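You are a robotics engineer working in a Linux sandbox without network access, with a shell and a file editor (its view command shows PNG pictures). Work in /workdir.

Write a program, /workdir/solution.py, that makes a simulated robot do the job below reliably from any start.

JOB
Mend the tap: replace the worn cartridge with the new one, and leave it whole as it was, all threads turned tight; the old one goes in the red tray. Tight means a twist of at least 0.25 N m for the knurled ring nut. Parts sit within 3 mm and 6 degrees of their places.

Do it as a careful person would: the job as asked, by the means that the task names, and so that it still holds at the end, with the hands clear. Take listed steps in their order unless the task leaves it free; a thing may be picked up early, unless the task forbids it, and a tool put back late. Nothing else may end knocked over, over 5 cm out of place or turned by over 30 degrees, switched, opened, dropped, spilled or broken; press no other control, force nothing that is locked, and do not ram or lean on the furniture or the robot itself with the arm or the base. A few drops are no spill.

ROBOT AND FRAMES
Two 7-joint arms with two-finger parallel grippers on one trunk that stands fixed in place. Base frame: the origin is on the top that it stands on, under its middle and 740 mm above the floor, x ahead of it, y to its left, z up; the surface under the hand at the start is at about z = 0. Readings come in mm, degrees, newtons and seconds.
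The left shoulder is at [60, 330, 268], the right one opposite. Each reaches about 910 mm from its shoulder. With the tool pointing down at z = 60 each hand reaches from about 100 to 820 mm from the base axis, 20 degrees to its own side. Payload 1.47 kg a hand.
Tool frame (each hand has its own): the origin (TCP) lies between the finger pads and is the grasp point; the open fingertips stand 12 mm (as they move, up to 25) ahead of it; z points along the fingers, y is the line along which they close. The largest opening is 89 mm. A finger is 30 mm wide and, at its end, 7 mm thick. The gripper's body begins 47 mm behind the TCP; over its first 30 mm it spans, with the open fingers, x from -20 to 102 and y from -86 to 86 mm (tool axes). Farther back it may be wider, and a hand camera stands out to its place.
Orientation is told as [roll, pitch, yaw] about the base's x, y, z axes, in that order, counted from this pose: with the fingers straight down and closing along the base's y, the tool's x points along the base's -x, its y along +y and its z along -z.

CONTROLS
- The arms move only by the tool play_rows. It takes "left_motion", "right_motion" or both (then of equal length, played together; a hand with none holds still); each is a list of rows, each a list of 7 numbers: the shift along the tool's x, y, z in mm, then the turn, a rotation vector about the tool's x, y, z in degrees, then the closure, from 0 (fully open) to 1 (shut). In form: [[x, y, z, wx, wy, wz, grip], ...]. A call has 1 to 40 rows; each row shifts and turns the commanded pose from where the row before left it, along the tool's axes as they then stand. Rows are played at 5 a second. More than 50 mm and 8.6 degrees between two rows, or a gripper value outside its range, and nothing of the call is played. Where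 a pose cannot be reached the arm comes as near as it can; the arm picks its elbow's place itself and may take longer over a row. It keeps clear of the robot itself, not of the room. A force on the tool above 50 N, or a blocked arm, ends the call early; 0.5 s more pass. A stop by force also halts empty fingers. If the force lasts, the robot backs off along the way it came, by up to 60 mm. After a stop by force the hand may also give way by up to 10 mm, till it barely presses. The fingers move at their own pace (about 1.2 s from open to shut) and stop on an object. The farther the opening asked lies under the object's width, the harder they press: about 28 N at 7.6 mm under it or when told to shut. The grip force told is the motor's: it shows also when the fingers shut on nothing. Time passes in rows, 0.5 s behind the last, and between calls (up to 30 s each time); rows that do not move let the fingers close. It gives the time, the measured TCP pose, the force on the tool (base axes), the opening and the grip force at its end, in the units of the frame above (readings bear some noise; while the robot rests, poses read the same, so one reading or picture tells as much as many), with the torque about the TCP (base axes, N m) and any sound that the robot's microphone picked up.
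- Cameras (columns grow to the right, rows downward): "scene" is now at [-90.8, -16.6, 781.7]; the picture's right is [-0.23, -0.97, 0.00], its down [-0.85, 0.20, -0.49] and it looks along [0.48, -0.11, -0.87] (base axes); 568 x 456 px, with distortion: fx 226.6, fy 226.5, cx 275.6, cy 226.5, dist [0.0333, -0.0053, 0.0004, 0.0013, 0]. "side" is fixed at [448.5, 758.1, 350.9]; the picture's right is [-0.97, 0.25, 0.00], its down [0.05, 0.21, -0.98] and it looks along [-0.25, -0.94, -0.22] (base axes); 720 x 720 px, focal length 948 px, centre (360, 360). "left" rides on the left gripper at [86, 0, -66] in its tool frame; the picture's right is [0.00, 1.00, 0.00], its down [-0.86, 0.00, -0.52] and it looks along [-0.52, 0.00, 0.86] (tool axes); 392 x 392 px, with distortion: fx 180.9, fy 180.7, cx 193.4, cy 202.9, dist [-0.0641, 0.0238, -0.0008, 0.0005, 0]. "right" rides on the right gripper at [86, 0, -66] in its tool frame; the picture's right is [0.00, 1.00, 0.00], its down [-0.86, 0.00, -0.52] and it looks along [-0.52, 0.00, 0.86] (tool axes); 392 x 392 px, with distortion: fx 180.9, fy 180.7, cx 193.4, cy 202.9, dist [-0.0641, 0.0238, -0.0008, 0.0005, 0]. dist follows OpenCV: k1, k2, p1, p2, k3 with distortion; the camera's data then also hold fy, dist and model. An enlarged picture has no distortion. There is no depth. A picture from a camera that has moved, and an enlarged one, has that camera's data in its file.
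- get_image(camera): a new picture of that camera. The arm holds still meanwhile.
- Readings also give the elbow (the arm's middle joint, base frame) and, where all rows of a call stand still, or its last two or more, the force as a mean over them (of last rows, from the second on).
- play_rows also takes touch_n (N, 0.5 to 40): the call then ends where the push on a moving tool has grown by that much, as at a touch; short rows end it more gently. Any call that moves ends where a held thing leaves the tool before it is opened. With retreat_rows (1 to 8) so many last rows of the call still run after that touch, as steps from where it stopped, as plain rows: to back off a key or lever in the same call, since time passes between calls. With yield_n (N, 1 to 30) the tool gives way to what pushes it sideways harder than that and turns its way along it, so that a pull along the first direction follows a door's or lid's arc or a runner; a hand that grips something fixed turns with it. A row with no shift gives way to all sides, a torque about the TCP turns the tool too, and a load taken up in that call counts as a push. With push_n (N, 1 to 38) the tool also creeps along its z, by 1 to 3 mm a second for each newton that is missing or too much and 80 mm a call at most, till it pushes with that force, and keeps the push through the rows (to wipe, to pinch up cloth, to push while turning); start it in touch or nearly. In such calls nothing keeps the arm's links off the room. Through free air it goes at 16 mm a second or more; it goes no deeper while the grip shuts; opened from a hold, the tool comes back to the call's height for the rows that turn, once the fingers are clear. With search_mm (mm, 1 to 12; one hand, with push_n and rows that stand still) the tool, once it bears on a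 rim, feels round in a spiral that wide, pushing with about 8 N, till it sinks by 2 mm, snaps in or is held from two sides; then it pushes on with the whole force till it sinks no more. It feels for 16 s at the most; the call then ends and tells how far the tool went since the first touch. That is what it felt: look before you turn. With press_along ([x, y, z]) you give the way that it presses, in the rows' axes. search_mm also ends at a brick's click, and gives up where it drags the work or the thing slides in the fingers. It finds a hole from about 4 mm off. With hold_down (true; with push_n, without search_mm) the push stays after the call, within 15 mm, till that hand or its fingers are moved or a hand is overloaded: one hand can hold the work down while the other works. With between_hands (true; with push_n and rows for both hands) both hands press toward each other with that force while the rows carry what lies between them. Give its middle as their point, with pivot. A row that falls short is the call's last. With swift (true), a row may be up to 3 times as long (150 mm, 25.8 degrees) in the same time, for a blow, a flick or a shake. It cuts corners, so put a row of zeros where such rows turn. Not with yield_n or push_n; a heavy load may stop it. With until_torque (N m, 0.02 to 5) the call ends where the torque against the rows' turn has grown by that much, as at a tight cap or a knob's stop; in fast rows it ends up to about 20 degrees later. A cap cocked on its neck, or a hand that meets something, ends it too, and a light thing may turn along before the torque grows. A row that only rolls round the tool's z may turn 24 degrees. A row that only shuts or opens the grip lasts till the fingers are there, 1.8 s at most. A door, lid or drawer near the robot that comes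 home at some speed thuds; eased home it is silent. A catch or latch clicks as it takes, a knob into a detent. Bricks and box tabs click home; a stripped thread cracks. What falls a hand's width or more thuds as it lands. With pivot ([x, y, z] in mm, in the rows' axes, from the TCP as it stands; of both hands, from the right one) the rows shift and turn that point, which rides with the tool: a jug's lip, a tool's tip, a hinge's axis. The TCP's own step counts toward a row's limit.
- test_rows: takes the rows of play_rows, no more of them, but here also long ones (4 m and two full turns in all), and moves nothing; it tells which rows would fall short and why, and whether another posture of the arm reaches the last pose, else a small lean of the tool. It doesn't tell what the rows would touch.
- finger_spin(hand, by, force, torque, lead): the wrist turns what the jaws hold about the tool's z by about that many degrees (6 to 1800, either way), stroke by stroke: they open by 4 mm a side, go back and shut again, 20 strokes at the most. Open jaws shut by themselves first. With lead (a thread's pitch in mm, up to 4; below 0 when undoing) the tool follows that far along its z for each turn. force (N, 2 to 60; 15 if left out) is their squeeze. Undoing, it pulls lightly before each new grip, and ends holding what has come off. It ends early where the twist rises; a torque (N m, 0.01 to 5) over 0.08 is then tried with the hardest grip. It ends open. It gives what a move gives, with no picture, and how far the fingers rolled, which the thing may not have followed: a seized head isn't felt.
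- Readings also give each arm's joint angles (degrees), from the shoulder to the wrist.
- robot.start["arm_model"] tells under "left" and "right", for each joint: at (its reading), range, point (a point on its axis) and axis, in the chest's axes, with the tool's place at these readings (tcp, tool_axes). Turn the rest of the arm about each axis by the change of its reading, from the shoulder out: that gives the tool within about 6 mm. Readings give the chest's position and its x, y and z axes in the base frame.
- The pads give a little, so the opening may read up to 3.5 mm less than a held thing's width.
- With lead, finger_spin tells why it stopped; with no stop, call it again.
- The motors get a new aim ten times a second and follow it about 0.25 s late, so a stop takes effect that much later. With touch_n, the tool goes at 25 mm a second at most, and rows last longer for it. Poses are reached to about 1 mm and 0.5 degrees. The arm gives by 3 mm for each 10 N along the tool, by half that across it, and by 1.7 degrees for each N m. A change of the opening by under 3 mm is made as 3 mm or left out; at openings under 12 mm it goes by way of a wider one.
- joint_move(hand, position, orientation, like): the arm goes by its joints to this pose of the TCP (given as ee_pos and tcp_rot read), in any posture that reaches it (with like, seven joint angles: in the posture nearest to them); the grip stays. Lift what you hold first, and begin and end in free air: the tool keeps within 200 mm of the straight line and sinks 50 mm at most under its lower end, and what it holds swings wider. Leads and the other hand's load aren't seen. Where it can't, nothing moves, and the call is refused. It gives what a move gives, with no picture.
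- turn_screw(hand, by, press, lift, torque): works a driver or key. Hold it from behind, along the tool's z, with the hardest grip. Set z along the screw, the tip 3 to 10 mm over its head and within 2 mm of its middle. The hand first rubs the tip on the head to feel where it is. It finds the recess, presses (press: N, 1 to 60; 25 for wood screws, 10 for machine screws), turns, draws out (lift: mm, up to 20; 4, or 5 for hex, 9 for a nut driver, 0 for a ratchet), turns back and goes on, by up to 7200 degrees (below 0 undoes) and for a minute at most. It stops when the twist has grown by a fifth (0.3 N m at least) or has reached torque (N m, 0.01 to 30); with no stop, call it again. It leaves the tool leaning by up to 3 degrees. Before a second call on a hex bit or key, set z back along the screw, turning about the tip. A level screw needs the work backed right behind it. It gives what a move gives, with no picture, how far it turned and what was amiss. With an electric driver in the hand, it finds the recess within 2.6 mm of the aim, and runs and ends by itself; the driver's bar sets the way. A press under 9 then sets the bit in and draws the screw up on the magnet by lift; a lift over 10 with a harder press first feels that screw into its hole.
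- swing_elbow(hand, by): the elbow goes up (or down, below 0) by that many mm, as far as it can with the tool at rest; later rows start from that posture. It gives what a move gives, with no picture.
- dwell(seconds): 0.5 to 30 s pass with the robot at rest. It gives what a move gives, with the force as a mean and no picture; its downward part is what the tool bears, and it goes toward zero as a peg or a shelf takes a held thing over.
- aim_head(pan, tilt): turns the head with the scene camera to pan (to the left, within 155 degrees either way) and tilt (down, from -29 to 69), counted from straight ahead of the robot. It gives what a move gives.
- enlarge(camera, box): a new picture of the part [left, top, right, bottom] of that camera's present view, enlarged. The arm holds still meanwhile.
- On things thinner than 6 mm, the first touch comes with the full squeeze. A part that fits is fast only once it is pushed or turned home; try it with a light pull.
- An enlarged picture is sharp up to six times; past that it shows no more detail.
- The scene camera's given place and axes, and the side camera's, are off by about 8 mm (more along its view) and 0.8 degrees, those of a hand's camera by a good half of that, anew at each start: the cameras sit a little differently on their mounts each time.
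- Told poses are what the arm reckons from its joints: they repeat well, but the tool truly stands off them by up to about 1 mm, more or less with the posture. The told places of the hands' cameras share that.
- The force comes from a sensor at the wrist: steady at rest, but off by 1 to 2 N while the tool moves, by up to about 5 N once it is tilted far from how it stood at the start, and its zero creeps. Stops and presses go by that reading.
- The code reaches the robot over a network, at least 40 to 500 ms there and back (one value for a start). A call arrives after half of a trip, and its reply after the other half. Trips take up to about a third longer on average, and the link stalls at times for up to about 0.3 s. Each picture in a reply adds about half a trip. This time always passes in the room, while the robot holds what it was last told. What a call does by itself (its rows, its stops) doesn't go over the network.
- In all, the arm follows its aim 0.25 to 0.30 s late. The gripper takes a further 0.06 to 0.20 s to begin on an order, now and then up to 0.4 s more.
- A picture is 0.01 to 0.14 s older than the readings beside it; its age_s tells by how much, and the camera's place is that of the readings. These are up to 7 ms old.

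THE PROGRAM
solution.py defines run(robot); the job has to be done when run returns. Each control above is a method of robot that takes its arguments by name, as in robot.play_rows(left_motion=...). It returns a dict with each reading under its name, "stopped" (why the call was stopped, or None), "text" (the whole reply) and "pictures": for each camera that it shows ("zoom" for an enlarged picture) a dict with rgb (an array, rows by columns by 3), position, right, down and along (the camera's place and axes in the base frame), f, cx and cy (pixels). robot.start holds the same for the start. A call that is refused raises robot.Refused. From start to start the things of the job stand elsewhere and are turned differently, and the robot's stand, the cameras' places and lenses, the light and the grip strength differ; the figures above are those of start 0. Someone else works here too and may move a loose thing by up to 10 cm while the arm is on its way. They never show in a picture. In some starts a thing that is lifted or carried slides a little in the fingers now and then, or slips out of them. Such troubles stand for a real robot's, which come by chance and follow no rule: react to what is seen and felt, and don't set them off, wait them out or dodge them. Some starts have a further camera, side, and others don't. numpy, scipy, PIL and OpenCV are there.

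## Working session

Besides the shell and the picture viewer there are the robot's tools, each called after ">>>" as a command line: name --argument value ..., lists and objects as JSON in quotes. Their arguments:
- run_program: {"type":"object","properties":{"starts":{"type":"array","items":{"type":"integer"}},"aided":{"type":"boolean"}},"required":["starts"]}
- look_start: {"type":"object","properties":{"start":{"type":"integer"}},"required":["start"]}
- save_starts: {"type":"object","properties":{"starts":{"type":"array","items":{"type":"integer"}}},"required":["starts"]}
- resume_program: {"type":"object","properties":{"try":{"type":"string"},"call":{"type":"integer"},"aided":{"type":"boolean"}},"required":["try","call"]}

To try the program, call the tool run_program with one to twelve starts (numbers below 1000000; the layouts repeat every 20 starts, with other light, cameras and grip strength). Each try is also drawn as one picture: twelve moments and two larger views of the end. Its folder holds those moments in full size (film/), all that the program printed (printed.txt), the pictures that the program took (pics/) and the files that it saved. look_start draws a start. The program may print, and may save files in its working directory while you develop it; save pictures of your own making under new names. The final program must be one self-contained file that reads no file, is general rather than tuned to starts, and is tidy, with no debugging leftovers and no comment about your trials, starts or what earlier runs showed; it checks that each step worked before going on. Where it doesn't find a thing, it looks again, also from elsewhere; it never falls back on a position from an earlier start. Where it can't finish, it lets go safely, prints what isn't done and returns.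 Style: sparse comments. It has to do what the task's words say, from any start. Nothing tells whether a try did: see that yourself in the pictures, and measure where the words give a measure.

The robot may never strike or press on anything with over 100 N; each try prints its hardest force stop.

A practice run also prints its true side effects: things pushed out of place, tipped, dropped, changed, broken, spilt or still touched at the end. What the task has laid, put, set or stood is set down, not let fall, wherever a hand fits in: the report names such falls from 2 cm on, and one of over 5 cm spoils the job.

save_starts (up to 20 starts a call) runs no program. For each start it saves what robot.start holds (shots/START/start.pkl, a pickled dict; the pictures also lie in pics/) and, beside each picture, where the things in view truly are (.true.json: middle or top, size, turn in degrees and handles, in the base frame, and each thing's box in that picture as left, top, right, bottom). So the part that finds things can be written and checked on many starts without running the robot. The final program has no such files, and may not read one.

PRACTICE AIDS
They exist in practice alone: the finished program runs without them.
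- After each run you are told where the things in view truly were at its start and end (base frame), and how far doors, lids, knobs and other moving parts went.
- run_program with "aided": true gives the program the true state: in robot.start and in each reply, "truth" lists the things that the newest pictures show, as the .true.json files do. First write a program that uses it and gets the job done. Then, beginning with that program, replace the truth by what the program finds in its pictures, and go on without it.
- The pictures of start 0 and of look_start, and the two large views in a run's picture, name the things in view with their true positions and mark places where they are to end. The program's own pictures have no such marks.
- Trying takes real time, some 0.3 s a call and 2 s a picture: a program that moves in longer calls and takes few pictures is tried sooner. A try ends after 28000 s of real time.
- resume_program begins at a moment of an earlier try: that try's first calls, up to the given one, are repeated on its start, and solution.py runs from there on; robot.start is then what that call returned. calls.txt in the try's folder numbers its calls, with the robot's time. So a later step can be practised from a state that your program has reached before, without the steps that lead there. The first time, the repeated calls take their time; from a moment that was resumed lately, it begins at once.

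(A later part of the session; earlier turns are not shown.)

```bash
cd /workdir; cat src/6_job.py
```

```text
# The job

LEAD, THREAD, STROKE, TIGHT = 1.5, 4, 160, 0.38
MEETING = np.array([290.0, 10.0, 330.0])


class Job(Finder):

    def grips(self, part):
        """Stances that take a standing part from above, each with a cost."""
        centre, options = part.pose(part.grip * UP), []
        if part is self.lever:
            return [(stance(centre, yaw), abs(wrap(yaw - part.pose.heading)) / 6) for yaw in yaws(part.pose.heading, 180)]
        for yaw in yaws(part.pose.heading):
            goal, cost = stance(centre, yaw), 0
            if not self.on_tap(centre) and self.room(np.linspace(frame(goal)(EYE + 60 * UP), centre, 30), part) < 10:
                cost += 40
            if part is self.new:
                facing = (part.pose.heading - yaw) % 360
                strain = abs(wrap(self.tap.heading - facing - self.arm.easy_yaw(self.tap.origin)))
                cost += 0.3 * abs(facing - part.facing) + 100 * (strain > 155)
            options.append((goal, cost))
        return options

    def awkward_grips(self, part):
        """Stances that take a part which has fallen over or stands in a tight place, each with a cost."""
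        pose, axis = part.pose, part.pose.axes[:, 2]
        standing, lying = pose.tilt < 45, 45 <= pose.tilt < 135
        if part is self.lever:
            points, choices = pose([(62, 0, 23), (0, 0, 23)][:1 + standing]), yaws(pose.heading, 180)
        else:
            points = pose([(part.grip if standing else min(15, part.shape.height / 2)) * UP])
            choices = yaws(bearing(axis), 180 if lying else 15)
        points[:, 2] = np.maximum(points[:, 2] + 8 * (not standing), self.floor(points) + FINGERTIPS + 2)
        goals = [stance(point + 0.15 * abs(pitch) * UP, yaw, pitch)
                 for point in points for yaw in choices for pitch in (0, 22, -22)]
        return [(goal, abs(goal[4])) for goal in goals if not lying or self.meetings(part, frame(goal).inverse() @ pose)]

    def placing(self, foot, yaw):
        """The stance that brings the held part down on a point, lying or standing as it was taken."""
        axis = self.arm.hold.axes[:, 0 if self.arm.held is self.lever else 2]
        pitch = (45 - math.degrees(math.atan2(axis[0], axis[2]))) % 90 - 45
        pose, shape = frame(stance((0, 0, 0), yaw, pitch)) @ self.arm.hold, self.arm.held.shape
        return stance(foot - shape.middle(pose) * FLAT - shape.corners(pose)[:, 2].min() * UP, yaw, pitch)

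    def grasp(self, part, grips):
        arm = self.arm
        arm.opening = part.opening
        for _ in range(3):
            expected = part.pose
            goal = self.approach(grips(part), 60, part)
            if self.on_tap(expected.origin):
                break
            self.confirm(part, 20)
            goal = carried(goal, expected, part.pose)
            if span(part.pose.origin - expected.origin) < 6:
                break
        arm.reach(raised(goal, 60))
        if arm.move(goal, step=15, touch_n=6):
            raise Mishap("the hand met something")
        arm.reach(goal)
        zero = arm.force
        arm.jaws(0)
        arm.held, arm.hold = part, arm.hand.inverse() @ part.pose
        return zero

    def confirm(self, part, reach):
        pose = self.sight(part, part.pose, (reach, reach, 0))
        if not pose:
            raise Mishap("it is not where it was")
        if self.arm is self.left:
            part.pose = pose

    def check_width(self, part):
        if abs(self.arm.width - part.width) > 3:
            raise Mishap("it is not held as it should be")

    def inspect(self, part):
        """Measure where the part sits in the hand."""
        self.check_width(part)
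        hand = self.arm.hand
        guess = hand @ self.arm.hold
        view = self.arm.zoom(guess(0.55 * part.shape.height * UP), 48)
        pose = self.sight(part, guess, (4.5, 4.5, 7.5), "xyz", view)
        if pose and abs(pose.origin[2] - guess.origin[2]) < 2.5:
            pose = self.sight(part, guess, (4.5, 4.5, 0), "xy", view)
        if not pose:
            raise Mishap("it does not sit right in the hand")
        self.arm.hold = hand.inverse() @ pose
        if part is self.new and abs(wrap(self.arm.hold.heading - 180)) < 45:
            self.arm.hold = hand.inverse() @ (find_lug(view, pose) or pose)

    def clear_of_tap(self, part):
        """How far the part is lifted from its seat to be free of the tap."""
        return (117 if part.shape is CARTRIDGE else 160) + 14 - part.seat

    def find_lug(self, part):
        for height in (170, 300, 240):
            options = [(stance(part.pose.origin - turned(yaw) @ EYE * FLAT + height * UP, yaw), 0) for yaw in yaws()]
            self.approach(options, 0, part)
            self.confirm(part, 25)
            pose = find_lug(self.arm.zoom(part.pose(40 * UP), 30), part.pose)
            if pose:
                part.pose = pose
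                return
        raise Mishap("its lug was not seen")

    def take(self, part):
        arm, on_tap = self.arm, self.on_tap(part.pose.origin)
        if part is self.new and not on_tap:
            self.find_lug(part)
        zero = self.grasp(part, self.grips)
        self.check_width(part)
        if on_tap and part is self.nut:
            self.unscrew()
        elif on_tap:
            arm.bear(arm.position[2] + 8, 40, zero)
        height = part.seat + self.clear_of_tap(part) if on_tap else 40
        arm.move(raised(arm.aim, height - arm.hold.origin[2] - arm.aim[2]), step=7)
        self.inspect(part)

    def regrip(self, foot, yaw):
        """Let the ring nut go, turn the hand and grip again. Returns the force on the empty hand."""
        arm, goal = self.arm, stance(self.tap((foot + self.nut.grip) * UP), yaw)
        arm.jaws(self.nut.width + 12)
        arm.reach(goal, turn=23)
        zero = arm.force
        arm.jaws(0)
        self.check_width(self.nut)
        arm.hold = Pose(-self.nut.grip * UP)
        return zero

    def unscrew(self):
        arm, easy, foot = self.arm, self.arm.easy_yaw(self.tap.origin), self.nut.pose.origin[2]
        for _ in range(14):
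            zero = self.regrip(foot, easy - STROKE / 2)
            foot = min(foot + LEAD * STROKE / 360, self.nut.seat + 6)
            arm.move(self.placing(self.tap(foot * UP), easy + STROKE / 2))
            height = arm.position[2]
            arm.move(raised(arm.aim, 2.5), hold=2)
            if arm.position[2] - height > 1.5 and (arm.force - zero)[2] > -2.2:
                return
            arm.move(raised(arm.aim, -2.5))
        raise Mishap("it does not come off its thread")

    def tighten(self):
        arm, easy, foot = self.arm, self.arm.easy_yaw(self.tap.origin), self.arm.position[2] + self.arm.hold.origin[2]
        for stroke in range(12):
            if stroke:
                self.regrip(foot, easy + STROKE / 2)
            foot = max(foot - LEAD * STROKE / 360, self.nut.seat)
            arm.move(raised(arm.aim, -1.5))
            if arm.move(self.placing(self.tap((foot - 1.5) * UP), easy - STROKE / 2), turn=6, until_torque=0.25):
                if self.snug():
                    return
        raise Mishap("it does not get tight")

    def snug(self):
        """Turn on a degree at a time until the mean twist is enough."""
        twists = []
        for _ in range(20):
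            self.arm.move(self.arm.aim + stance((0, 0, 0), -1), hold=1)
            twists.append(self.arm.read("ft_torque")[2])
            self.arm.rest()
            twists.append(self.arm.read("ft_torque")[2])
            if len(twists) >= 6 and np.mean(twists[-6:]) > TIGHT:
                return True
        return False

    def release(self, part):
        arm = self.arm
        part.pose = arm.hand @ arm.hold
        arm.jaws(part.opening)
        arm.held, arm.aim = None, arm.measured

    def set_down(self, part, goal):
        arm = self.arm
        arm.reach(raised(goal, 30), within=1, step=self.pace)
        if not arm.move(raised(goal, -8), step=2.5, touch_n=3) or arm.width < 3:
            raise Mishap("it did not touch down")
        self.release(part)
        middle = part.shape.middle(part.pose)
        part.pose = part.shape.laid(middle * FLAT + self.floor(middle) * UP, part.pose.axes)
        arm.move(raised(arm.aim, 60), step=20)

    def spots(self, part):
        """Free places on the table within easy reach, nearest to the tap first."""
        points = lattice(range(140, 600, 25), range(-250, 400, 25), [0])
        points = points[(span(points) > 190) & (span(points - self.left.shoulder) > 240)
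                        & (span(points - self.right.shoulder) > 260)]
        for arm in (self.left, self.arm):
            points = points[span(points - arm.shoulder) < 640]
        points = points[self.room(points[:, None] + np.outer(range(10, 90, 20), UP), part) > 55]
        return points[np.argsort(span(points - self.tap.origin))]

    def parking_cost(self, part, goal):
        """Low near the tap, with room round the part, and turned so that it is easy to take again."""
        pose, easy = frame(goal) @ self.arm.hold, self.left.easy_yaw(goal)
        cost = 0.2 * span(goal[:3] - self.tap.origin) + 3 * max(0, 40 - self.room(part.shape.corners(pose), part))
        if 45 < pose.tilt < 135 and part is not self.lever:
            return cost + 0.2 * abs(wrap(bearing(pose.axes[:, 2]) - easy))
        return cost + (0 if part.facing is None else 0.2 * abs(wrap(pose.heading - part.facing - easy)))

    def park(self, part):
        spots = self.spots(part)
        for _ in range(5):
            goals = [self.placing(spot, yaw) for spot in spots[:60] for yaw in self.arm.easy_yaw(spot) + around(150, 30)]
            goal = self.approach([(goal, self.parking_cost(part, goal)) for goal in goals], 90, part)
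            ground = Pose(goal[:3] * FLAT, turned(goal[3]))(lattice(around(25, 5), around(45, 5), [0]))
            view = self.arm.look()
            bare = view.colour("table") | (span(view.edges(2.5)) < 0.2)
            if view.sample(bare, ground[None]).mean() > 0.85:
                self.set_down(part, goal)
                return self.confirm(part, 10)
            spots = spots[span(spots - goal[:3]) > 60]
        raise NoRoom("there is no free place for it")

    def find_tray(self):
        region = Solid.post(self.tray @ Pose(-UP), 150, 50)
        plans = (Plan(views, 14, self.leaflet) for views in itertools.chain([[self.arm.look()]], self.sweep()))
        tray = next(filter(None, (plan.match(TRAY, range(0, 180, 10), region, 0.6) for plan in plans)), None)
        if not tray:
            raise GiveUp("the tray is gone")
        moved, self.tray = span(tray.origin - self.tray.origin), tray
        return moved

    def scrap(self, part):
        for _ in range(3):
            options = []
            for offset in lattice((-30, 0, 30), (-18, 0, 18), [TRAY_FLOOR]):
                spot = self.tray(offset)
                cost = span(offset) + max(0, 230 - span(spot * [1, -1, 1] - SHOULDER))
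                options += [(self.placing(spot, yaw), cost) for yaw in self.arm.easy_yaw(spot) + around(150, 30)]
            goal = self.approach(options, 110, part)
            if self.find_tray() < 10:
                self.set_down(part, goal)
                return self.confirm(part, 10)
        raise Mishap("the tray does not stay put")

    def mount(self, part):
        arm, seat, lift = self.arm, self.seat(part), self.clear_of_tap(part)
        if part.facing is not None:
            choices = yaws(seat.heading - arm.hold.heading, 360)
        else:
            choices = [self.arm.easy_yaw(seat.origin) + STROKE / 2] if part is self.nut else yaws()
        yaw = self.approach([(self.placing(seat.origin, yaw), 0) for yaw in choices], lift, part)[3]
        self.inspect(part)
        if part.facing is not None:
            yaw += wrap(seat.heading - arm.hold.heading - yaw)
        goal = self.placing(seat.origin, yaw)
        if part is self.nut:
            goal = raised(goal, THREAD)
        arm.reach(raised(goal, lift - 5), within=0.4)
        zero, arm.sounds = arm.force, ""
        arm.move(goal, step=3, touch_n=3)
        arm.bear(goal[2], {self.nut: 5, self.new: 28}.get(part, 16), zero)
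        if arm.position[2] > goal[2] + 6:
            arm.move(raised(goal, lift), step=7)
            raise Mishap("it does not go on")
        arm.relax()
        if part is self.nut:
            self.tighten()
        self.release(part)
        part.pose = seat
        if part is not self.nut:
            self.press(part)
        arm.move(raised(arm.aim, 205 - arm.aim[2]), step=20)
        self.check_seat(part)

    def press(self, part):
        """Press a part home with the fingertips."""
        arm = self.arm
        goal = stance(self.tap((part.seat + part.shape.height + FINGERTIPS) * UP), arm.aim[3])
        arm.reach(raised(goal, 12))
        arm.jaws(part.tips)
        zero = arm.force
        arm.move(raised(goal, -4), step=2, touch_n=3)
        if "snap" not in arm.sounds:
            arm.bear(goal[2] - 4, 24 if part is self.new else 40, zero)
        proud = arm.position[2] - goal[2]
        arm.move(raised(arm.measured, 10), step=10)
        arm.jaws(part.opening)
        if abs(proud) > 2 or (part is not self.new and "snap" not in arm.sounds):
            raise Mishap("it is not home")

    def check_seat(self, part):
        seat = self.seat(part)
        if part is self.new:
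            self.approach([(stance(self.tap(205 * UP), yaw), abs(wrap(yaw - seat.heading - 180))) for yaw in yaws()], 0, part)
        view = self.arm.zoom(seat(0.6 * part.shape.height * UP), 45)
        pose = self.sight(part, seat, (3, 3, 0), "xy", view)
        if pose and part is self.new:
            pose = find_lug(view, pose)
        if not pose or span(pose.origin - seat.origin) > 2.5 or abs(wrap(pose.heading - seat.heading)) > 4.5:
            raise Mishap("it does not sit right")

    def free_hand(self):
        """Let go of what is still held, where it rests or else on the table, and raise the hand."""
        arm, part = self.arm, self.arm.held
        arm.aim = arm.measured
        arm.rest(8)
        if part:
            pose = arm.hand @ arm.hold
            ground = part.seat if self.on_tap(pose.origin) else self.floor(pose.origin)
            if arm.width > 3 and part.shape.corners(pose)[:, 2].min() > ground + 8:
                self.park(part)
            else:
                self.release(part)
        arm.move(raised(arm.aim, max(0, 205 - arm.aim[2])), step=20)

    def free_hands(self):
        for arm in (self.arm, self.other):
            if arm is self.arm or arm.held:
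                self.use(arm)
                self.free_hand()
        self.stow(self.right)
        self.arm = self.left

    def meetings(self, part, hold):
        """Stances of both hands in which the other one takes a part so held from its top, best first."""
        pairs, side = [], self.other.sign
        for turn in range(0, 360, 180 if part is self.lever else 15):
            grip = Pose(part.grip * UP, turned(turn))
            taker = hold @ grip
            gap = min(Solid(BASE, *box).gap(taker(hull(part.opening))).min() for box in hand_boxes(part.width))
            for pitch in around(45, 15):
                take = stance(MEETING * [1, side, 1], 180 * side, pitch, 90 * side)
                giver = frame(take) @ taker.inverse()
                if gap > 3 and abs(giver.axes[2, 0]) < 0.82 and giver.tilt < 115:
                    roll, tilt, yaw = Rotation.from_matrix(giver.axes).as_euler("xyz", degrees=True)
                    easy = self.arm.easy_yaw(giver.origin)
                    cost = 10 * max(0, 15 - gap) + abs(pitch) + abs(tilt) + giver.tilt + 0.3 * abs(wrap(yaw - easy))
                    pairs.append((cost, stance(giver.origin, easy + wrap(yaw - easy), tilt, roll), take, grip))
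        return [pair[1:] for pair in sorted(pairs, key=lambda pair: pair[0])]

    def hand_over(self, part):
        """Pass a fallen part to the other hand, so that this one holds it from its top."""
        giver, taker = self.arm, self.other
        for give, take, grip in self.meetings(part, giver.hold)[:8]:
            if self.hand_room(backed(give, 40), part) > 20 and self.travel(give, [backed(give, 40)]):
                break
        else:
            raise NoRoom("it cannot be passed to the other hand")
        giver.reach(give)
        self.arm, taker.opening = taker, part.opening
        if not self.travel(backed(take, 90), [take]):
            raise NoRoom("the other hand cannot get at it")
        if not taker.move(take, step=10, touch_n=6):
            taker.reach(take)
            taker.jaws(0)
        if abs(taker.width - part.width) > 3:
            taker.jaws(part.opening)
            taker.move(backed(take, 90), step=15)
            raise Mishap("the other hand did not get it")
        taker.held, taker.hold, giver.held = part, grip.inverse(), None
        giver.jaws(giver.width + 20)
        giver.move(backed(give, 40), step=15)
        taker.move(backed(take, 90), step=15)
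        self.stow(giver)

    def is_handy(self, part):
        """Whether the part stands where the left hand can take it from above."""
        near = 200 < span(part.pose.origin - self.left.shoulder) < 650 or self.on_tap(part.pose.origin)
        return near and part.pose.tilt < 5 and max(self.hand_room(goal, part) for goal, _ in self.grips(part)) > 3

    def retrieve(self, part):
        """Stand a part on its foot in a free place."""
        try:
            self.grasp(part, self.awkward_grips)
        except NoRoom:
            self.use(self.right)
            self.grasp(part, self.awkward_grips)
        if self.arm.width < 4:
            raise Mishap("the hand missed it")
        self.arm.move(raised(self.arm.aim, 40), step=7)
        if part.pose.tilt > 45:
            self.hand_over(part)

    def recover(self, part):
        for _ in range(4):
            self.free_hands()
            self.search(part)
            if self.is_handy(part):
                return
            self.retrieve(part)
        raise Mishap("it does not stand")

    def transfer(self, part, finish):
        for attempt in range(8):
            try:
                if attempt or not part.pose:
                    self.recover(part)
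                self.take(part)
                return finish(part)
            except Mishap as trouble:
                print(f"{part.name}: {trouble}")
                if isinstance(trouble, NoRoom) and part is self.worn and self.is_scrapped():
                    return self.free_hands()
        raise GiveUp(f"the {part.name} could not be handled")

    def is_scrapped(self):
        part = self.worn
        return part.pose and part not in (self.left.held, self.right.held) and self.in_tray(part.pose(20 * UP))

    def check_scrap(self):
        part = self.worn
        self.overlook(part.pose.origin, part)
        self.find_tray()
        self.overlook(part.pose.origin, part)
        if not self.sight(part, part.pose, (10, 10, 0)):
            self.search(part)
        if not self.is_scrapped():
            part.pose = None
            self.transfer(part, self.scrap)

    def steps(self):
        return [("take the lever off", self.lever, self.park),
                ("take the dome off", self.dome, self.park),
                ("unscrew the ring nut", self.nut, self.park),
                ("put the worn cartridge in the tray", self.worn, self.scrap),
                ("fit the new cartridge", self.new, self.mount),
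                ("tighten the ring nut", self.nut, self.mount),
                ("snap the dome on", self.dome, self.mount),
                ("snap the lever on", self.lever, self.mount)]

    def withdraw(self):
        """Leave both hands empty and high over the bench."""
        if self.left.held or self.right.held:
            with contextlib.suppress(*self.troubles):
                self.free_hands()
        for self.arm in (self.left, self.right):
            arm = self.arm
            with contextlib.suppress(*self.troubles):
                arm.aim = arm.measured
                if arm.held:
                    arm.move(raised(arm.aim, -arm.aim[2]), step=5, touch_n=3)
                    self.release(arm.held)
                arm.move(raised(arm.aim, max(0, 300 - arm.aim[2])))


def run(robot):
    job = Job(robot)
    steps = job.steps()
    try:
        job.survey()
        while steps:
            job.transfer(*steps[0][1:])
            steps.pop(0)
        job.check_scrap()
    except job.troubles as trouble:
        undone = ", ".join(step[0] for step in steps) or "check that the worn cartridge is in the tray"
        print(f"Stopped: {trouble}. Not done: {undone}.")
    job.withdraw()
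```

```bash
cd /workdir; cat dev/trace.py dev/drop.py dev/off.py lm.py dev/ed.py; ls runs/024_start0
```

```text
# ---- development tracing ----
import pickle, builtins, traceback, time, zlib
np.set_printoptions(precision=1, suppress=True, linewidth=200)
LOG, TRUTH, JOB, VERBOSE = [], {}, [], False
NAMES = {"lever": "mixer lever", "dome": "chrome dome", "ring nut": "knurled ring nut", "worn cartridge": "worn cartridge", "new cartridge": "new cartridge"}
def say(*a):
    open("log.txt", "a").write(" ".join(map(str, a)) + "\n")
def print(*a):
    say("!!", *a); builtins.print(*a)
def true_pose(name):
    t = TRUTH.get(NAMES.get(name, name))
    if not t: return None
    off = {"lever": 33.5, "new cartridge": 1.5, "worn cartridge": 1.5}.get(name, 0)
    return Pose(np.array([*t["centre"][:2], t["foot_top_z"][0]]) - off * unit(t["yaw"] - 90), turned(t["yaw"] - 90))
def versus(name, pose):
    t = true_pose(name)
    if t is None or pose is None: return ""
    T = TRUTH[NAMES.get(name, name)]
    if T["tilt"] > 8: return f"TILTED {T['centre']} {T['tilt']} yaw {T['yaw']} z {T['foot_top_z']}"
    return f"err {pose.origin - t.origin}" + (f" {wrap(pose.heading - t.heading):.1f}deg" if name in ("lever", "new cartridge") else "") + (f" tilt {T['tilt']}" if T["tilt"] > 1 else "")
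class Spy:
    def __init__(s, robot): s.robot, s.start, s.Refused, s.n = robot, robot.start, robot.Refused, 0; s.note(robot.start)
    def note(s, r):
        t = r.get("truth") or []
        if isinstance(t, dict): t = t.get("things", [])
        TRUTH.update({x["name"]: x for x in t})
    def __getattr__(s, name):
        def call(**kw):
            if HOOK: HOOK[0](s, name, kw)
            r = getattr(s.robot, name)(**kw); s.n += 1
            if r.get("pictures"): s.note(r)
            extra = [l for l in r["text"].split("\n") if not l.startswith(("t:", "left_", "right_", "chest", "head", "every row", "left j", "right j"))]
            if VERBOSE and "right_elbow" in r and JOB and JOB[0].arm is JOB[0].right and name != "test_rows": say(f"   #{s.n} {name} R {r['right_ee_pos']} {r['right_tcp_rot']} elbow {r['right_elbow']} w {r['right_gripper_width']} F {r['right_contact_force']} Lq {r['left_joint angles']} Le {r['left_elbow']}")
            if STACK and STACK[-1] == "snug": TW.append(round(r["left_ft_torque"][2], 2))
            if name == "test_rows": extra = [l[:130] for l in extra]
            extra = [l for l in extra if not l.startswith(("stops so far", "hardest press")) and "joints allow" not in l and "asked" not in l and name != "swing_elbow" and name not in ("get_image", "enlarge")]
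            if extra: say(f"   #{s.n} {name}", [e[:230] for e in extra])
            for p in (r.get("pictures") or {}).values():
                LOG.append({"tag": "/".join(STACK[-3:]), "n": s.n, "pic": p, "T": dict(TRUTH), "error": JOB[0].arm.error, "green": JOB[0].arm.green, "aim": JOB[0].arm.measured, "tap": JOB[0].tap and (JOB[0].tap.origin, JOB[0].tap.heading), "kind": name})
            return r
        return call
STACK, HOOK, SCORES, TW = [], [], [], []
_fit = fit
def fit(*a, **k):
    r = _fit(*a, **k); SCORES.append(round(float(r[1]), 2)); return r
def state():
    a = JOB[0].arm
    return f"#{a.robot.n} t={a.reply['t']:.0f} at {a.side[0]} {a.measured} F={a.force} w={a.width}"
def traced(cls, name, after=None, quiet=False):
    inner = getattr(cls, name)
    def outer(self, *a, **k):
        part = next((x for x in a if isinstance(x, Part)), None)
        STACK.append(name + (":" + part.name.split()[0] if part and len(STACK) < 2 else "")); t0 = time.time(); del SCORES[:]
        try:
            r = inner(self, *a, **k)
            if not quiet: say("  " * (len(STACK) - 1) + name, part.name if part else "", after(self, r, part, a) if after else state(), f"[{time.time() - t0:.0f}s]" if time.time() - t0 > 15 else "")
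            return r
        except Exception as e:
            if not getattr(e, "told", 0): say("  " * (len(STACK) - 1) + name, "RAISED", repr(e), state(), SCORES); e.told = 1
            raise
        finally: STACK.pop()
    setattr(cls, name, outer)
def flat_err(pose, name, shift=0):
    t = TRUTH.get(name)
    return None if not (pose and t) else (pose(np.array([shift, 0, 0])) - t["centre"])[:2]
traced(Bench, "lay_out", lambda s, r, p, a: f"views {len(a[0])} tap {s.tap and (s.tap.origin, round(s.tap.heading))} {flat_err(s.tap, 'chrome dome')} tray {s.tray and s.tray.origin} {flat_err(s.tray, 'red tray')} leaflet {s.leaflet and s.leaflet.pose.origin} new {s.new.pose and s.new.pose.origin} {flat_err(s.new.pose, 'new cartridge')}")
traced(Bench, "calibrate", lambda s, r, p, a: f"error {s.arm.error} tap {s.tap.origin} {s.tap.heading:.1f} {flat_err(s.tap, 'chrome dome')}")
traced(Bench, "sight", lambda s, r, p, a: f"{SCORES} {r and r.origin} {r and round(r.heading, 1)} {versus(p.name, r)}")
traced(Bench, "approach", lambda s, r, p, a: f"{r} strain {r[3] - s.arm.easy_yaw(r):.0f} room {s.hand_room(r, p):.0f} q {s.arm.read('joint angles')}")
traced(Bench, "stow", lambda s, r, p, a: f"{a[0].side} {a[0].measured} q {a[0].read('joint angles')} left {s.left.measured} q {s.left.read('joint angles')} right {s.right.measured} q {s.right.read('joint angles')} w {s.right.width}")
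traced(Arm, "bear", lambda s, r, p, a: f"to {a[0]:.1f} dF {s.force - a[2]} {state()}")
traced(Job, "inspect", lambda s, r, p, a: f"hold {s.arm.hold.origin} {s.arm.hold.heading:.1f} {versus(p.name, s.arm.hand @ s.arm.hold)}")
traced(Job, "find_lug", lambda s, r, p, a: versus(p.name, p.pose))
traced(Job, "find_tray", lambda s, r, p, a: f"moved {r:.0f} {flat_err(s.tray, 'red tray')}")
traced(Job, "snug", lambda s, r, p, a: f"{r} T {TW} {state()}")
traced(Finder, "identify", lambda s, r, p, a: f"at {a[0]} {SCORES} -> {r and (p.shape.middle(r), round(r.tilt), round(bearing(r.axes[:, 2])))} {versus(p.name, r)}")
traced(Finder, "left_on_tap", lambda s, r, p, a: f"{r} {SCORES} {r and p.pose.origin} {TRUTH.get(NAMES[p.name])}")
traced(Finder, "search", lambda s, r, p, a: f"{TRUTH.get(NAMES[p.name])}")
for n in ("transfer", "retrieve", "hand_over", "free_hands", "check_scrap", "grasp", "regrip", "release", "press", "check_seat", "recover", "survey"): traced(Job, n)
for n in ("take", "park", "scrap", "mount"): traced(Job, n, quiet=True)
_init = Job.__init__
def init(self, robot): JOB.append(self); _init(self, robot)
Job.__init__ = init
_run = run
def run(robot):
    try: _run(Spy(robot))
    except Exception: say("!!EXC", traceback.format_exc())
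    finally: open("log.pkl", "wb").write(pickle.dumps(LOG))

# test: let a carried part go at a random moment, as a slip would
RNG, DROP = [], {"left": None, "count": 0}
def dropper(spy, name, kw):
    if name != "play_rows" or not JOB: return
    if not RNG: RNG.append(np.random.default_rng(zlib.crc32(np.round(spy.start["left_ee_pos"], 1).tobytes()) + SEED))
    job = JOB[0]; arm = job.left; rng = RNG[0]
    if "left_motion" not in kw or not arm.held or any(s.split(":")[0] in ("unscrew", "tighten", "regrip", "bear", "recover", "snug") for s in STACK) or arm.opening > 0 or "until_torque" in kw:
        return
    rows = kw["left_motion"]
    if DROP.get("step") is not STEP[0]:
        DROP["step"] = STEP[0]; DROP["left"] = rng.uniform(5, 380) if rng.random() < CHANCE else None
    if DROP["left"] is None or max(abs(r[5]) for r in rows) > 7.5 and max(np.linalg.norm(r[:3]) for r in rows) < 1: return
    for k, row in enumerate(rows):
        DROP["left"] -= np.linalg.norm(row[:3]) * (np.linalg.norm(row[:3]) > 1.9)
        if DROP["left"] < 0:
            DROP["left"] = None; DROP["count"] += 1
            g = 1 - (arm.width + 9) / WIDEST
            r = spy.robot.play_rows(left_motion=rows[:k + 1] + [[0, 0, 0, 0, 0, 0, g], [0, 0, 0, 0, 0, 0, g], [0, 0, 0, 0, 0, 0, g], [0, 0, 0, 0, 0, 0, 1]], **{a: b for a, b in kw.items() if a != "left_motion"})
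            spy.n += 1; arm.reply = {**arm.reply, **r}; arm.aim = arm.measured
            say("#### DROP", arm.held.name, "/".join(STACK), state())
            raise Mishap("the held thing left the tool")
HOOK.append(dropper)
STEP, SEED, CHANCE = [None], 0, 0.5
_transfer = Job.transfer
def transfer(self, *a):
    STEP[0] = object(); return _transfer(self, *a)
Job.transfer = transfer
import sys,glob,pickle,os,time
sys.path.insert(0,'/workdir/dev')
for f in sorted(glob.glob('/workdir/src/[12]_*.py')): exec(open(f).read())
np.set_printoptions(precision=1, suppress=True, linewidth=170)
from PIL import Image
SH={'mixer lever':LEVER,'chrome dome':DOME,'knurled ring nut':NUT,'worn cartridge':CARTRIDGE,'new cartridge':CARTRIDGE}
def tpose(T,name):
    t=T[name]; off={"mixer lever": 33.5, "new cartridge": 1.5, "worn cartridge": 1.5}.get(name, 0)
    return Pose(np.array([*t['centre'][:2],t['foot_top_z'][0]])-off*unit(t['yaw']-90),turned(t['yaw']-90))
def green(L):
    v=View(L[1]['pic'],np.zeros(6),0); return np.median(v.tint()[:220].reshape(-1,2),0)
def draw(v,shape,pose,txt=''):
    im=cv2.resize(v.picture['rgb'],None,fx=1,fy=1).copy()
    for u in v.project(pose(shape.outline(pose.inverse()(v.eye))[0])): cv2.circle(im,tuple(np.int32(np.round(u))),1,(255,0,255),-1)
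    cv2.putText(im,txt,(4,16),0,0.5,(255,255,0),1); return im
def sheet(ims,cols=5,size=392):
    ims=[cv2.resize(i,(size,size),interpolation=cv2.INTER_AREA) for i in ims]; cols=min(cols,len(ims)); ims+=[ims[0]*0]*(-len(ims)%cols)
    Image.fromarray(np.vstack([np.hstack(ims[i:i+cols]) for i in range(0,len(ims),cols)])).save('/tmp/a.png')
import sys,pickle,re
from PIL import Image, ImageDraw
# lm.py size cols key regex runs...
sz,cols,key,rx=int(sys.argv[1]),int(sys.argv[2]),sys.argv[3],sys.argv[4]
ims=[]
for run in sys.argv[5:]:
    L=pickle.load(open(run+'/log.pkl','rb'))
    for i,r in enumerate(L):
        if re.search(rx,f"{i}:{r['tag']}"):
            for k in key.split(','):
                if k in r: ims.append((f"{run[5:]} {i} {r['tag']}",r[k]['rgb']))
cols=min(cols,len(ims))
W=Image.new('RGB',(sz*cols,sz*((len(ims)+cols-1)//cols))); d=ImageDraw.Draw(W)
for k,(t,a) in enumerate(ims):
    im=Image.fromarray(a); s=sz/max(im.size)
    W.paste(im.resize((int(im.width*s),int(im.height*s)),Image.LANCZOS),(sz*(k%cols),sz*(k//cols)))
    d.text((sz*(k%cols)+3,sz*(k//cols)+3),t,fill=(255,255,0))
W.save('/tmp/a.png'); print(len(ims))
def sub(f, a, b, n=1):
    f='/workdir/'+f; s=open(f).read(); assert s.count(a)>=1, (f,a); open(f,'w').write(s.replace(a,b,n))
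def between(f, a, b, new):
    f='/workdir/'+f; s=open(f).read(); i=s.index(a); j=s.index(b,i); open(f,'w').write(s[:i]+new+s[j:])
G,V,A,B,S,J,T='src/1_geom.py','src/2_vision.py','src/3_arm.py','src/4_bench.py','src/5_search.py','src/6_job.py','dev/trace.py'
calls.txt
film
film.png
log.pkl
log.txt
pics
printed.txt
solution.py
```

```bash
cd /workdir; wc -l runs/024_start*/log.txt; grep -n "####\|: the\|: it\|Stopped\|: there" runs/024_start7/log.txt | cut -c1-200 | head -40; cat runs/024_start7/printed.txt | tail -20
```

```text
   201 runs/024_start0/log.txt
   216 runs/024_start1/log.txt
    85 runs/024_start10/log.txt
   217 runs/024_start11/log.txt
   136 runs/024_start2/log.txt
    97 runs/024_start7/log.txt
   952 total
20:#### DROP lever transfer:lever/park:lever/approach #67 t=86 at l [290.   24.  183.1  97.1   0.2  -0.2] F=[-0.1  0.5  0. ] w=0.0
22:!! lever: the held thing left the tool
46:!! lever: there is no free place for it
53:!! lever: there is no free place for it
60:!! lever: there is no free place for it
67:!! lever: there is no free place for it
74:!! lever: there is no free place for it
81:!! lever: there is no free place for it
88:!! lever: there is no free place for it
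90:!! Stopped: the lever could not be handled. Not done: take the lever off, take the dome off, unscrew the ring nut, put the worn cartridge in the tray, fit the new cartridge, tighten the ring nut, s
lever: the held thing left the tool
lever: there is no free place for it
lever: there is no free place for it
lever: there is no free place for it
lever: there is no free place for it
lever: there is no free place for it
lever: there is no free place for it
lever: there is no free place for it
Stopped: the lever could not be handled. Not done: take the lever off, take the dome off, unscrew the ring nut, put the worn cartridge in the tray, fit the new cartridge, tighten the ring nut, snap the dome on, snap the lever on.
```

```bash
cd /workdir; W=250 ./lg 024_start7 13 50; python3 lm.py 300 5 pic 'park' runs/024_start7
```

```text
      approach lever [169.8 150.2 167.  179.4   0.    0. ] strain 58 room 78 q [ 51.3 -57.2   5.8 159.4   4.8  77.6  52.5] 
    grasp lever #59 t=72 at l [170.  150.5 166.9 179.4   0.2  -0.1] F=[-0.2  0.4  0.5] w=41.6 
   #62 play_rows ['heard: pop']
    bear  to 174.9 dF [-1.5  1.8 -1.3] #62 t=76 at l [170.5 150.  172.2 179.5   0.1  -0.2] F=[-1.4  2.1 -1.1] w=41.6 
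      sight lever [0.73] [170.1 149.5 174.6] -179.4 err [-0.4  0.5  0.6] 0.6deg 
      sight lever [0.73] [169.7 149.6 174.3] -179.4 err [-0.8  0.6  0.3] 0.6deg 
    inspect lever hold [  0.9   0.1 -22.9] 1.1 err [-0.8  0.6  0.3] 0.6deg 
#### DROP lever transfer:lever/park:lever/approach #67 t=86 at l [290.   24.  183.1  97.1   0.2  -0.2] F=[-0.1  0.5  0. ] w=0.0
    approach RAISED Mishap('the held thing left the tool') #67 t=86 at l [290.   24.  183.1  97.1   0.2  -0.2] F=[-0.1  0.5  0. ] w=0.0 []
!! lever: the held thing left the tool
      release lever #69 t=90 at l [290.   24.  183.1  97.1   0.2  -0.2] F=[-0.1  0.4  0.1] w=60.4 
      stow  right [ 470.4 -355.3  330.2  -39.9    0.     0.1] q [  21.7  -14.4  -22.   114.    -5.4   79.3 -138.8] left [289.8  24.6 205.1  97.1   0.3  -0.2] q [ 66.6 -15.9 -12.8 136.9  -4.1  58.3 -26.5] right [ 470.4 -355.3  330.2  -39.9    0.     0
    free_hands  #73 t=91 at l [289.8  24.6 205.1  97.1   0.3  -0.2] F=[-0.1  0.2  0. ] w=60.4 
      approach lever [289.9  24.8 200.  120.    0.    0. ] strain -7 room 133 q [ 63.1 -15.2  -9.8 137.3  -2.7  57.7  -5.2] 
      approach lever [184.  72. 200. 120.   0.   0.] strain 4 room 48 q [ 67.4 -36.1  -3.2 153.5  -1.8  62.5   5.5] 
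        approach lever [168.9  70.1 200.   30.    0.    0. ] strain -83 room 27 q [ 80.2 -37.9 -11.9 153.9  -8.   63.8 -75.8] 
      identify lever at [168.9  70.1   0. ] [0.39, 0.45] -> None  
      approach lever [208. -24. 200. 120.   0.   0.] strain 7 room 107 q [ 63.4 -14.7   3.5 136.9   1.3  57.8   5.9] 
        approach lever [190.4 -28.2 200.   30.    0.    0. ] strain -80 room 84 q [ 72.9 -15.2  -2.8 137.4  -0.7  57.8 -79.4] 
      identify lever at [190.4 -28.2   0. ] [0.66, 0.71, 0.47, 0.35] -> (array([197.9, -28.1,  13.5]), 180, 129) TILTED [172.0, -48.0, 14.0] 180 yaw 127.0 z [0.0, 27.0] 
    search lever {'name': 'mixer lever', 'centre': [172.0, -48.0, 14.0], 'size': [42.0, 109.0, 27.0], 'yaw': 127.0, 'tilt': 180, 'foot_top_z': [0.0, 27.0]} [29s]
        approach lever [149.8 -67.2  30.3  39.1  22.    0. ] strain -64 room 26 q [  81.9   -0.8  -11.4  145.7   39.4   33.9 -103.5] 
        sight lever [0.47] [198.5 -27.7  27. ] -141.7 TILTED [172.0, -48.0, 14.0] 180 yaw 127.0 z [0.0, 27.0] 
      grasp lever #105 t=138 at l [149.6 -66.   30.3  38.4  22.1   0.1] F=[ 0.2 -1.   0. ] w=22.0 
        stow  left [289.6 400.1 329.8 180.3  -0.2  -0.1] q [ -3.1 -47.9  -8.4 138.2  -6.4  89.6  -8.4] left [289.6 400.1 329.8 180.3  -0.2  -0.1] q [ -3.1 -47.9  -8.4 138.2  -6.4  89.6  -8.4] right [ 289.7 -100.5  330.3 -180.3    0.   -90.1] q [  7.6
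      hand_over lever #129 t=185 at r [ 289.7 -100.5  330.3 -180.3    0.   -90.1] F=[ 0.  -0.4 -0.1] w=41.6 [49s]
    retrieve lever #129 t=185 at r [ 289.7 -100.5  330.3 -180.3    0.   -90.1] F=[ 0.  -0.4 -0.1] w=41.6 [62s]
        approach lever [290.   25.   23.  -92.9   0.    0. ] strain 30 room 28 q [ 29.    1.3  28.2 136.5  -1.4  42.5 -28.7] 
        approach lever [240.  -50.   23.  -62.7   0.    0. ] strain 60 room 65 q [ 34.5 -17.   23.7 154.    9.5  42.2 -67.2] 
        approach lever [ 290.   250.    23.  -111.6    0.     0. ] strain 0 room 36 q [ 51.3  38.7  22.8  84.6 -16.2  60.3   9.5] 
        approach lever [ 190.  -100.    23.   -89.5    0.     0. ] strain 30 room 50 q [ 42.9 -33.4  19.6 166.   14.5  46.9 -41.1] 
        approach lever [315.  -50.   23.  -72.3   0.    0. ] strain 60 room 42 q [ 35.3  -6.8  12.4 145.2   1.8  41.4 -61.4] 
      park RAISED NoRoom('there is no free place for it') #155 t=238 at r [316.1 -50.1 113.1 -72.3  -0.2   0.2] F=[0.2 0.2 0.2] w=41.6 []
!! lever: there is no free place for it
        approach lever [290.   25.   23.  -92.9   0.    0. ] strain 30 room 28 q [ 38.2   1.4  18.9 136.1  -0.4  42.8 -30. ] 
        approach lever [240.  -50.   23.  -62.7   0.    0. ] strain 60 room 65 q [ 42.2 -16.4  15.5 154.1   7.1  41.9 -65.5] 
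        approach lever [ 290.   250.    23.  -111.6    0.     0. ] strain 0 room 36 q [ 55.7  37.5  16.8  85.  -11.5  59.3   6.3] 
        approach lever [ 190.  -100.    23.   -89.5    0.     0. ] strain 30 room 50 q [ 47.9 -32.6  14.  166.1  10.9  46.4 -38.6] 
        approach lever [315.  -50.   23.  -72.3   0.    0. ] strain 60 room 42 q [ 41.7  -6.6   6.1 144.9   1.3  42.  -61. ] 
      park RAISED NoRoom('there is no free place for it') #181 t=278 at r [314.  -49.6 113.1 -72.2  -0.1  -0.4] F=[0.  0.2 0. ] w=41.6 []
!! lever: there is no free place for it
        approach lever [290.   25.   23.  -92.9   0.    0. ] strain 30 room 28 q [ 44.4   1.1  12.7 136.4  -0.3  42.2 -30. ] 
        approach lever [240.  -50.   23.  -62.7   0.    0. ] strain 60 room 65 q [ 47.5 -16.1  10.1 154.4   4.3  41.1 -63.1] 
        approach lever [ 290.   250.    23.  -111.6    0.     0. ] strain 0 room 36 q [60.3 36.6 10.7 85.4 -7.5 58.6  4.3] 
        approach lever [ 190.  -100.    23.   -89.5    0.     0. ] strain 30 room 50 q [ 54.3 -32.1   7.  166.6   5.2  45.2 -34.3] 
        approach lever [315.  -50.   23.  -72.3   0.    0. ] strain 60 room 42 q [ 50.   -6.8  -2.2 145.3  -0.2  41.2 -60. ] 
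      park RAISED NoRoom('there is no free place for it') #207 t=318 at r [314.7 -49.2 113.1 -72.1   0.2   0.1] F=[0.1 0.  0.4] w=41.6 []
!! lever: there is no free place for it
        approach lever [290.   25.   23.  -92.9   0.    0. ] strain 30 room 28 q [ 52.5   1.2   4.6 136.3  -0.2  42.5 -29.9] 
        approach lever [240.  -50.   23.  -62.7   0.    0. ] strain 60 room 65 q [ 54.5 -15.8   2.8 154.1   1.   41.6 -60.7] 
40
```

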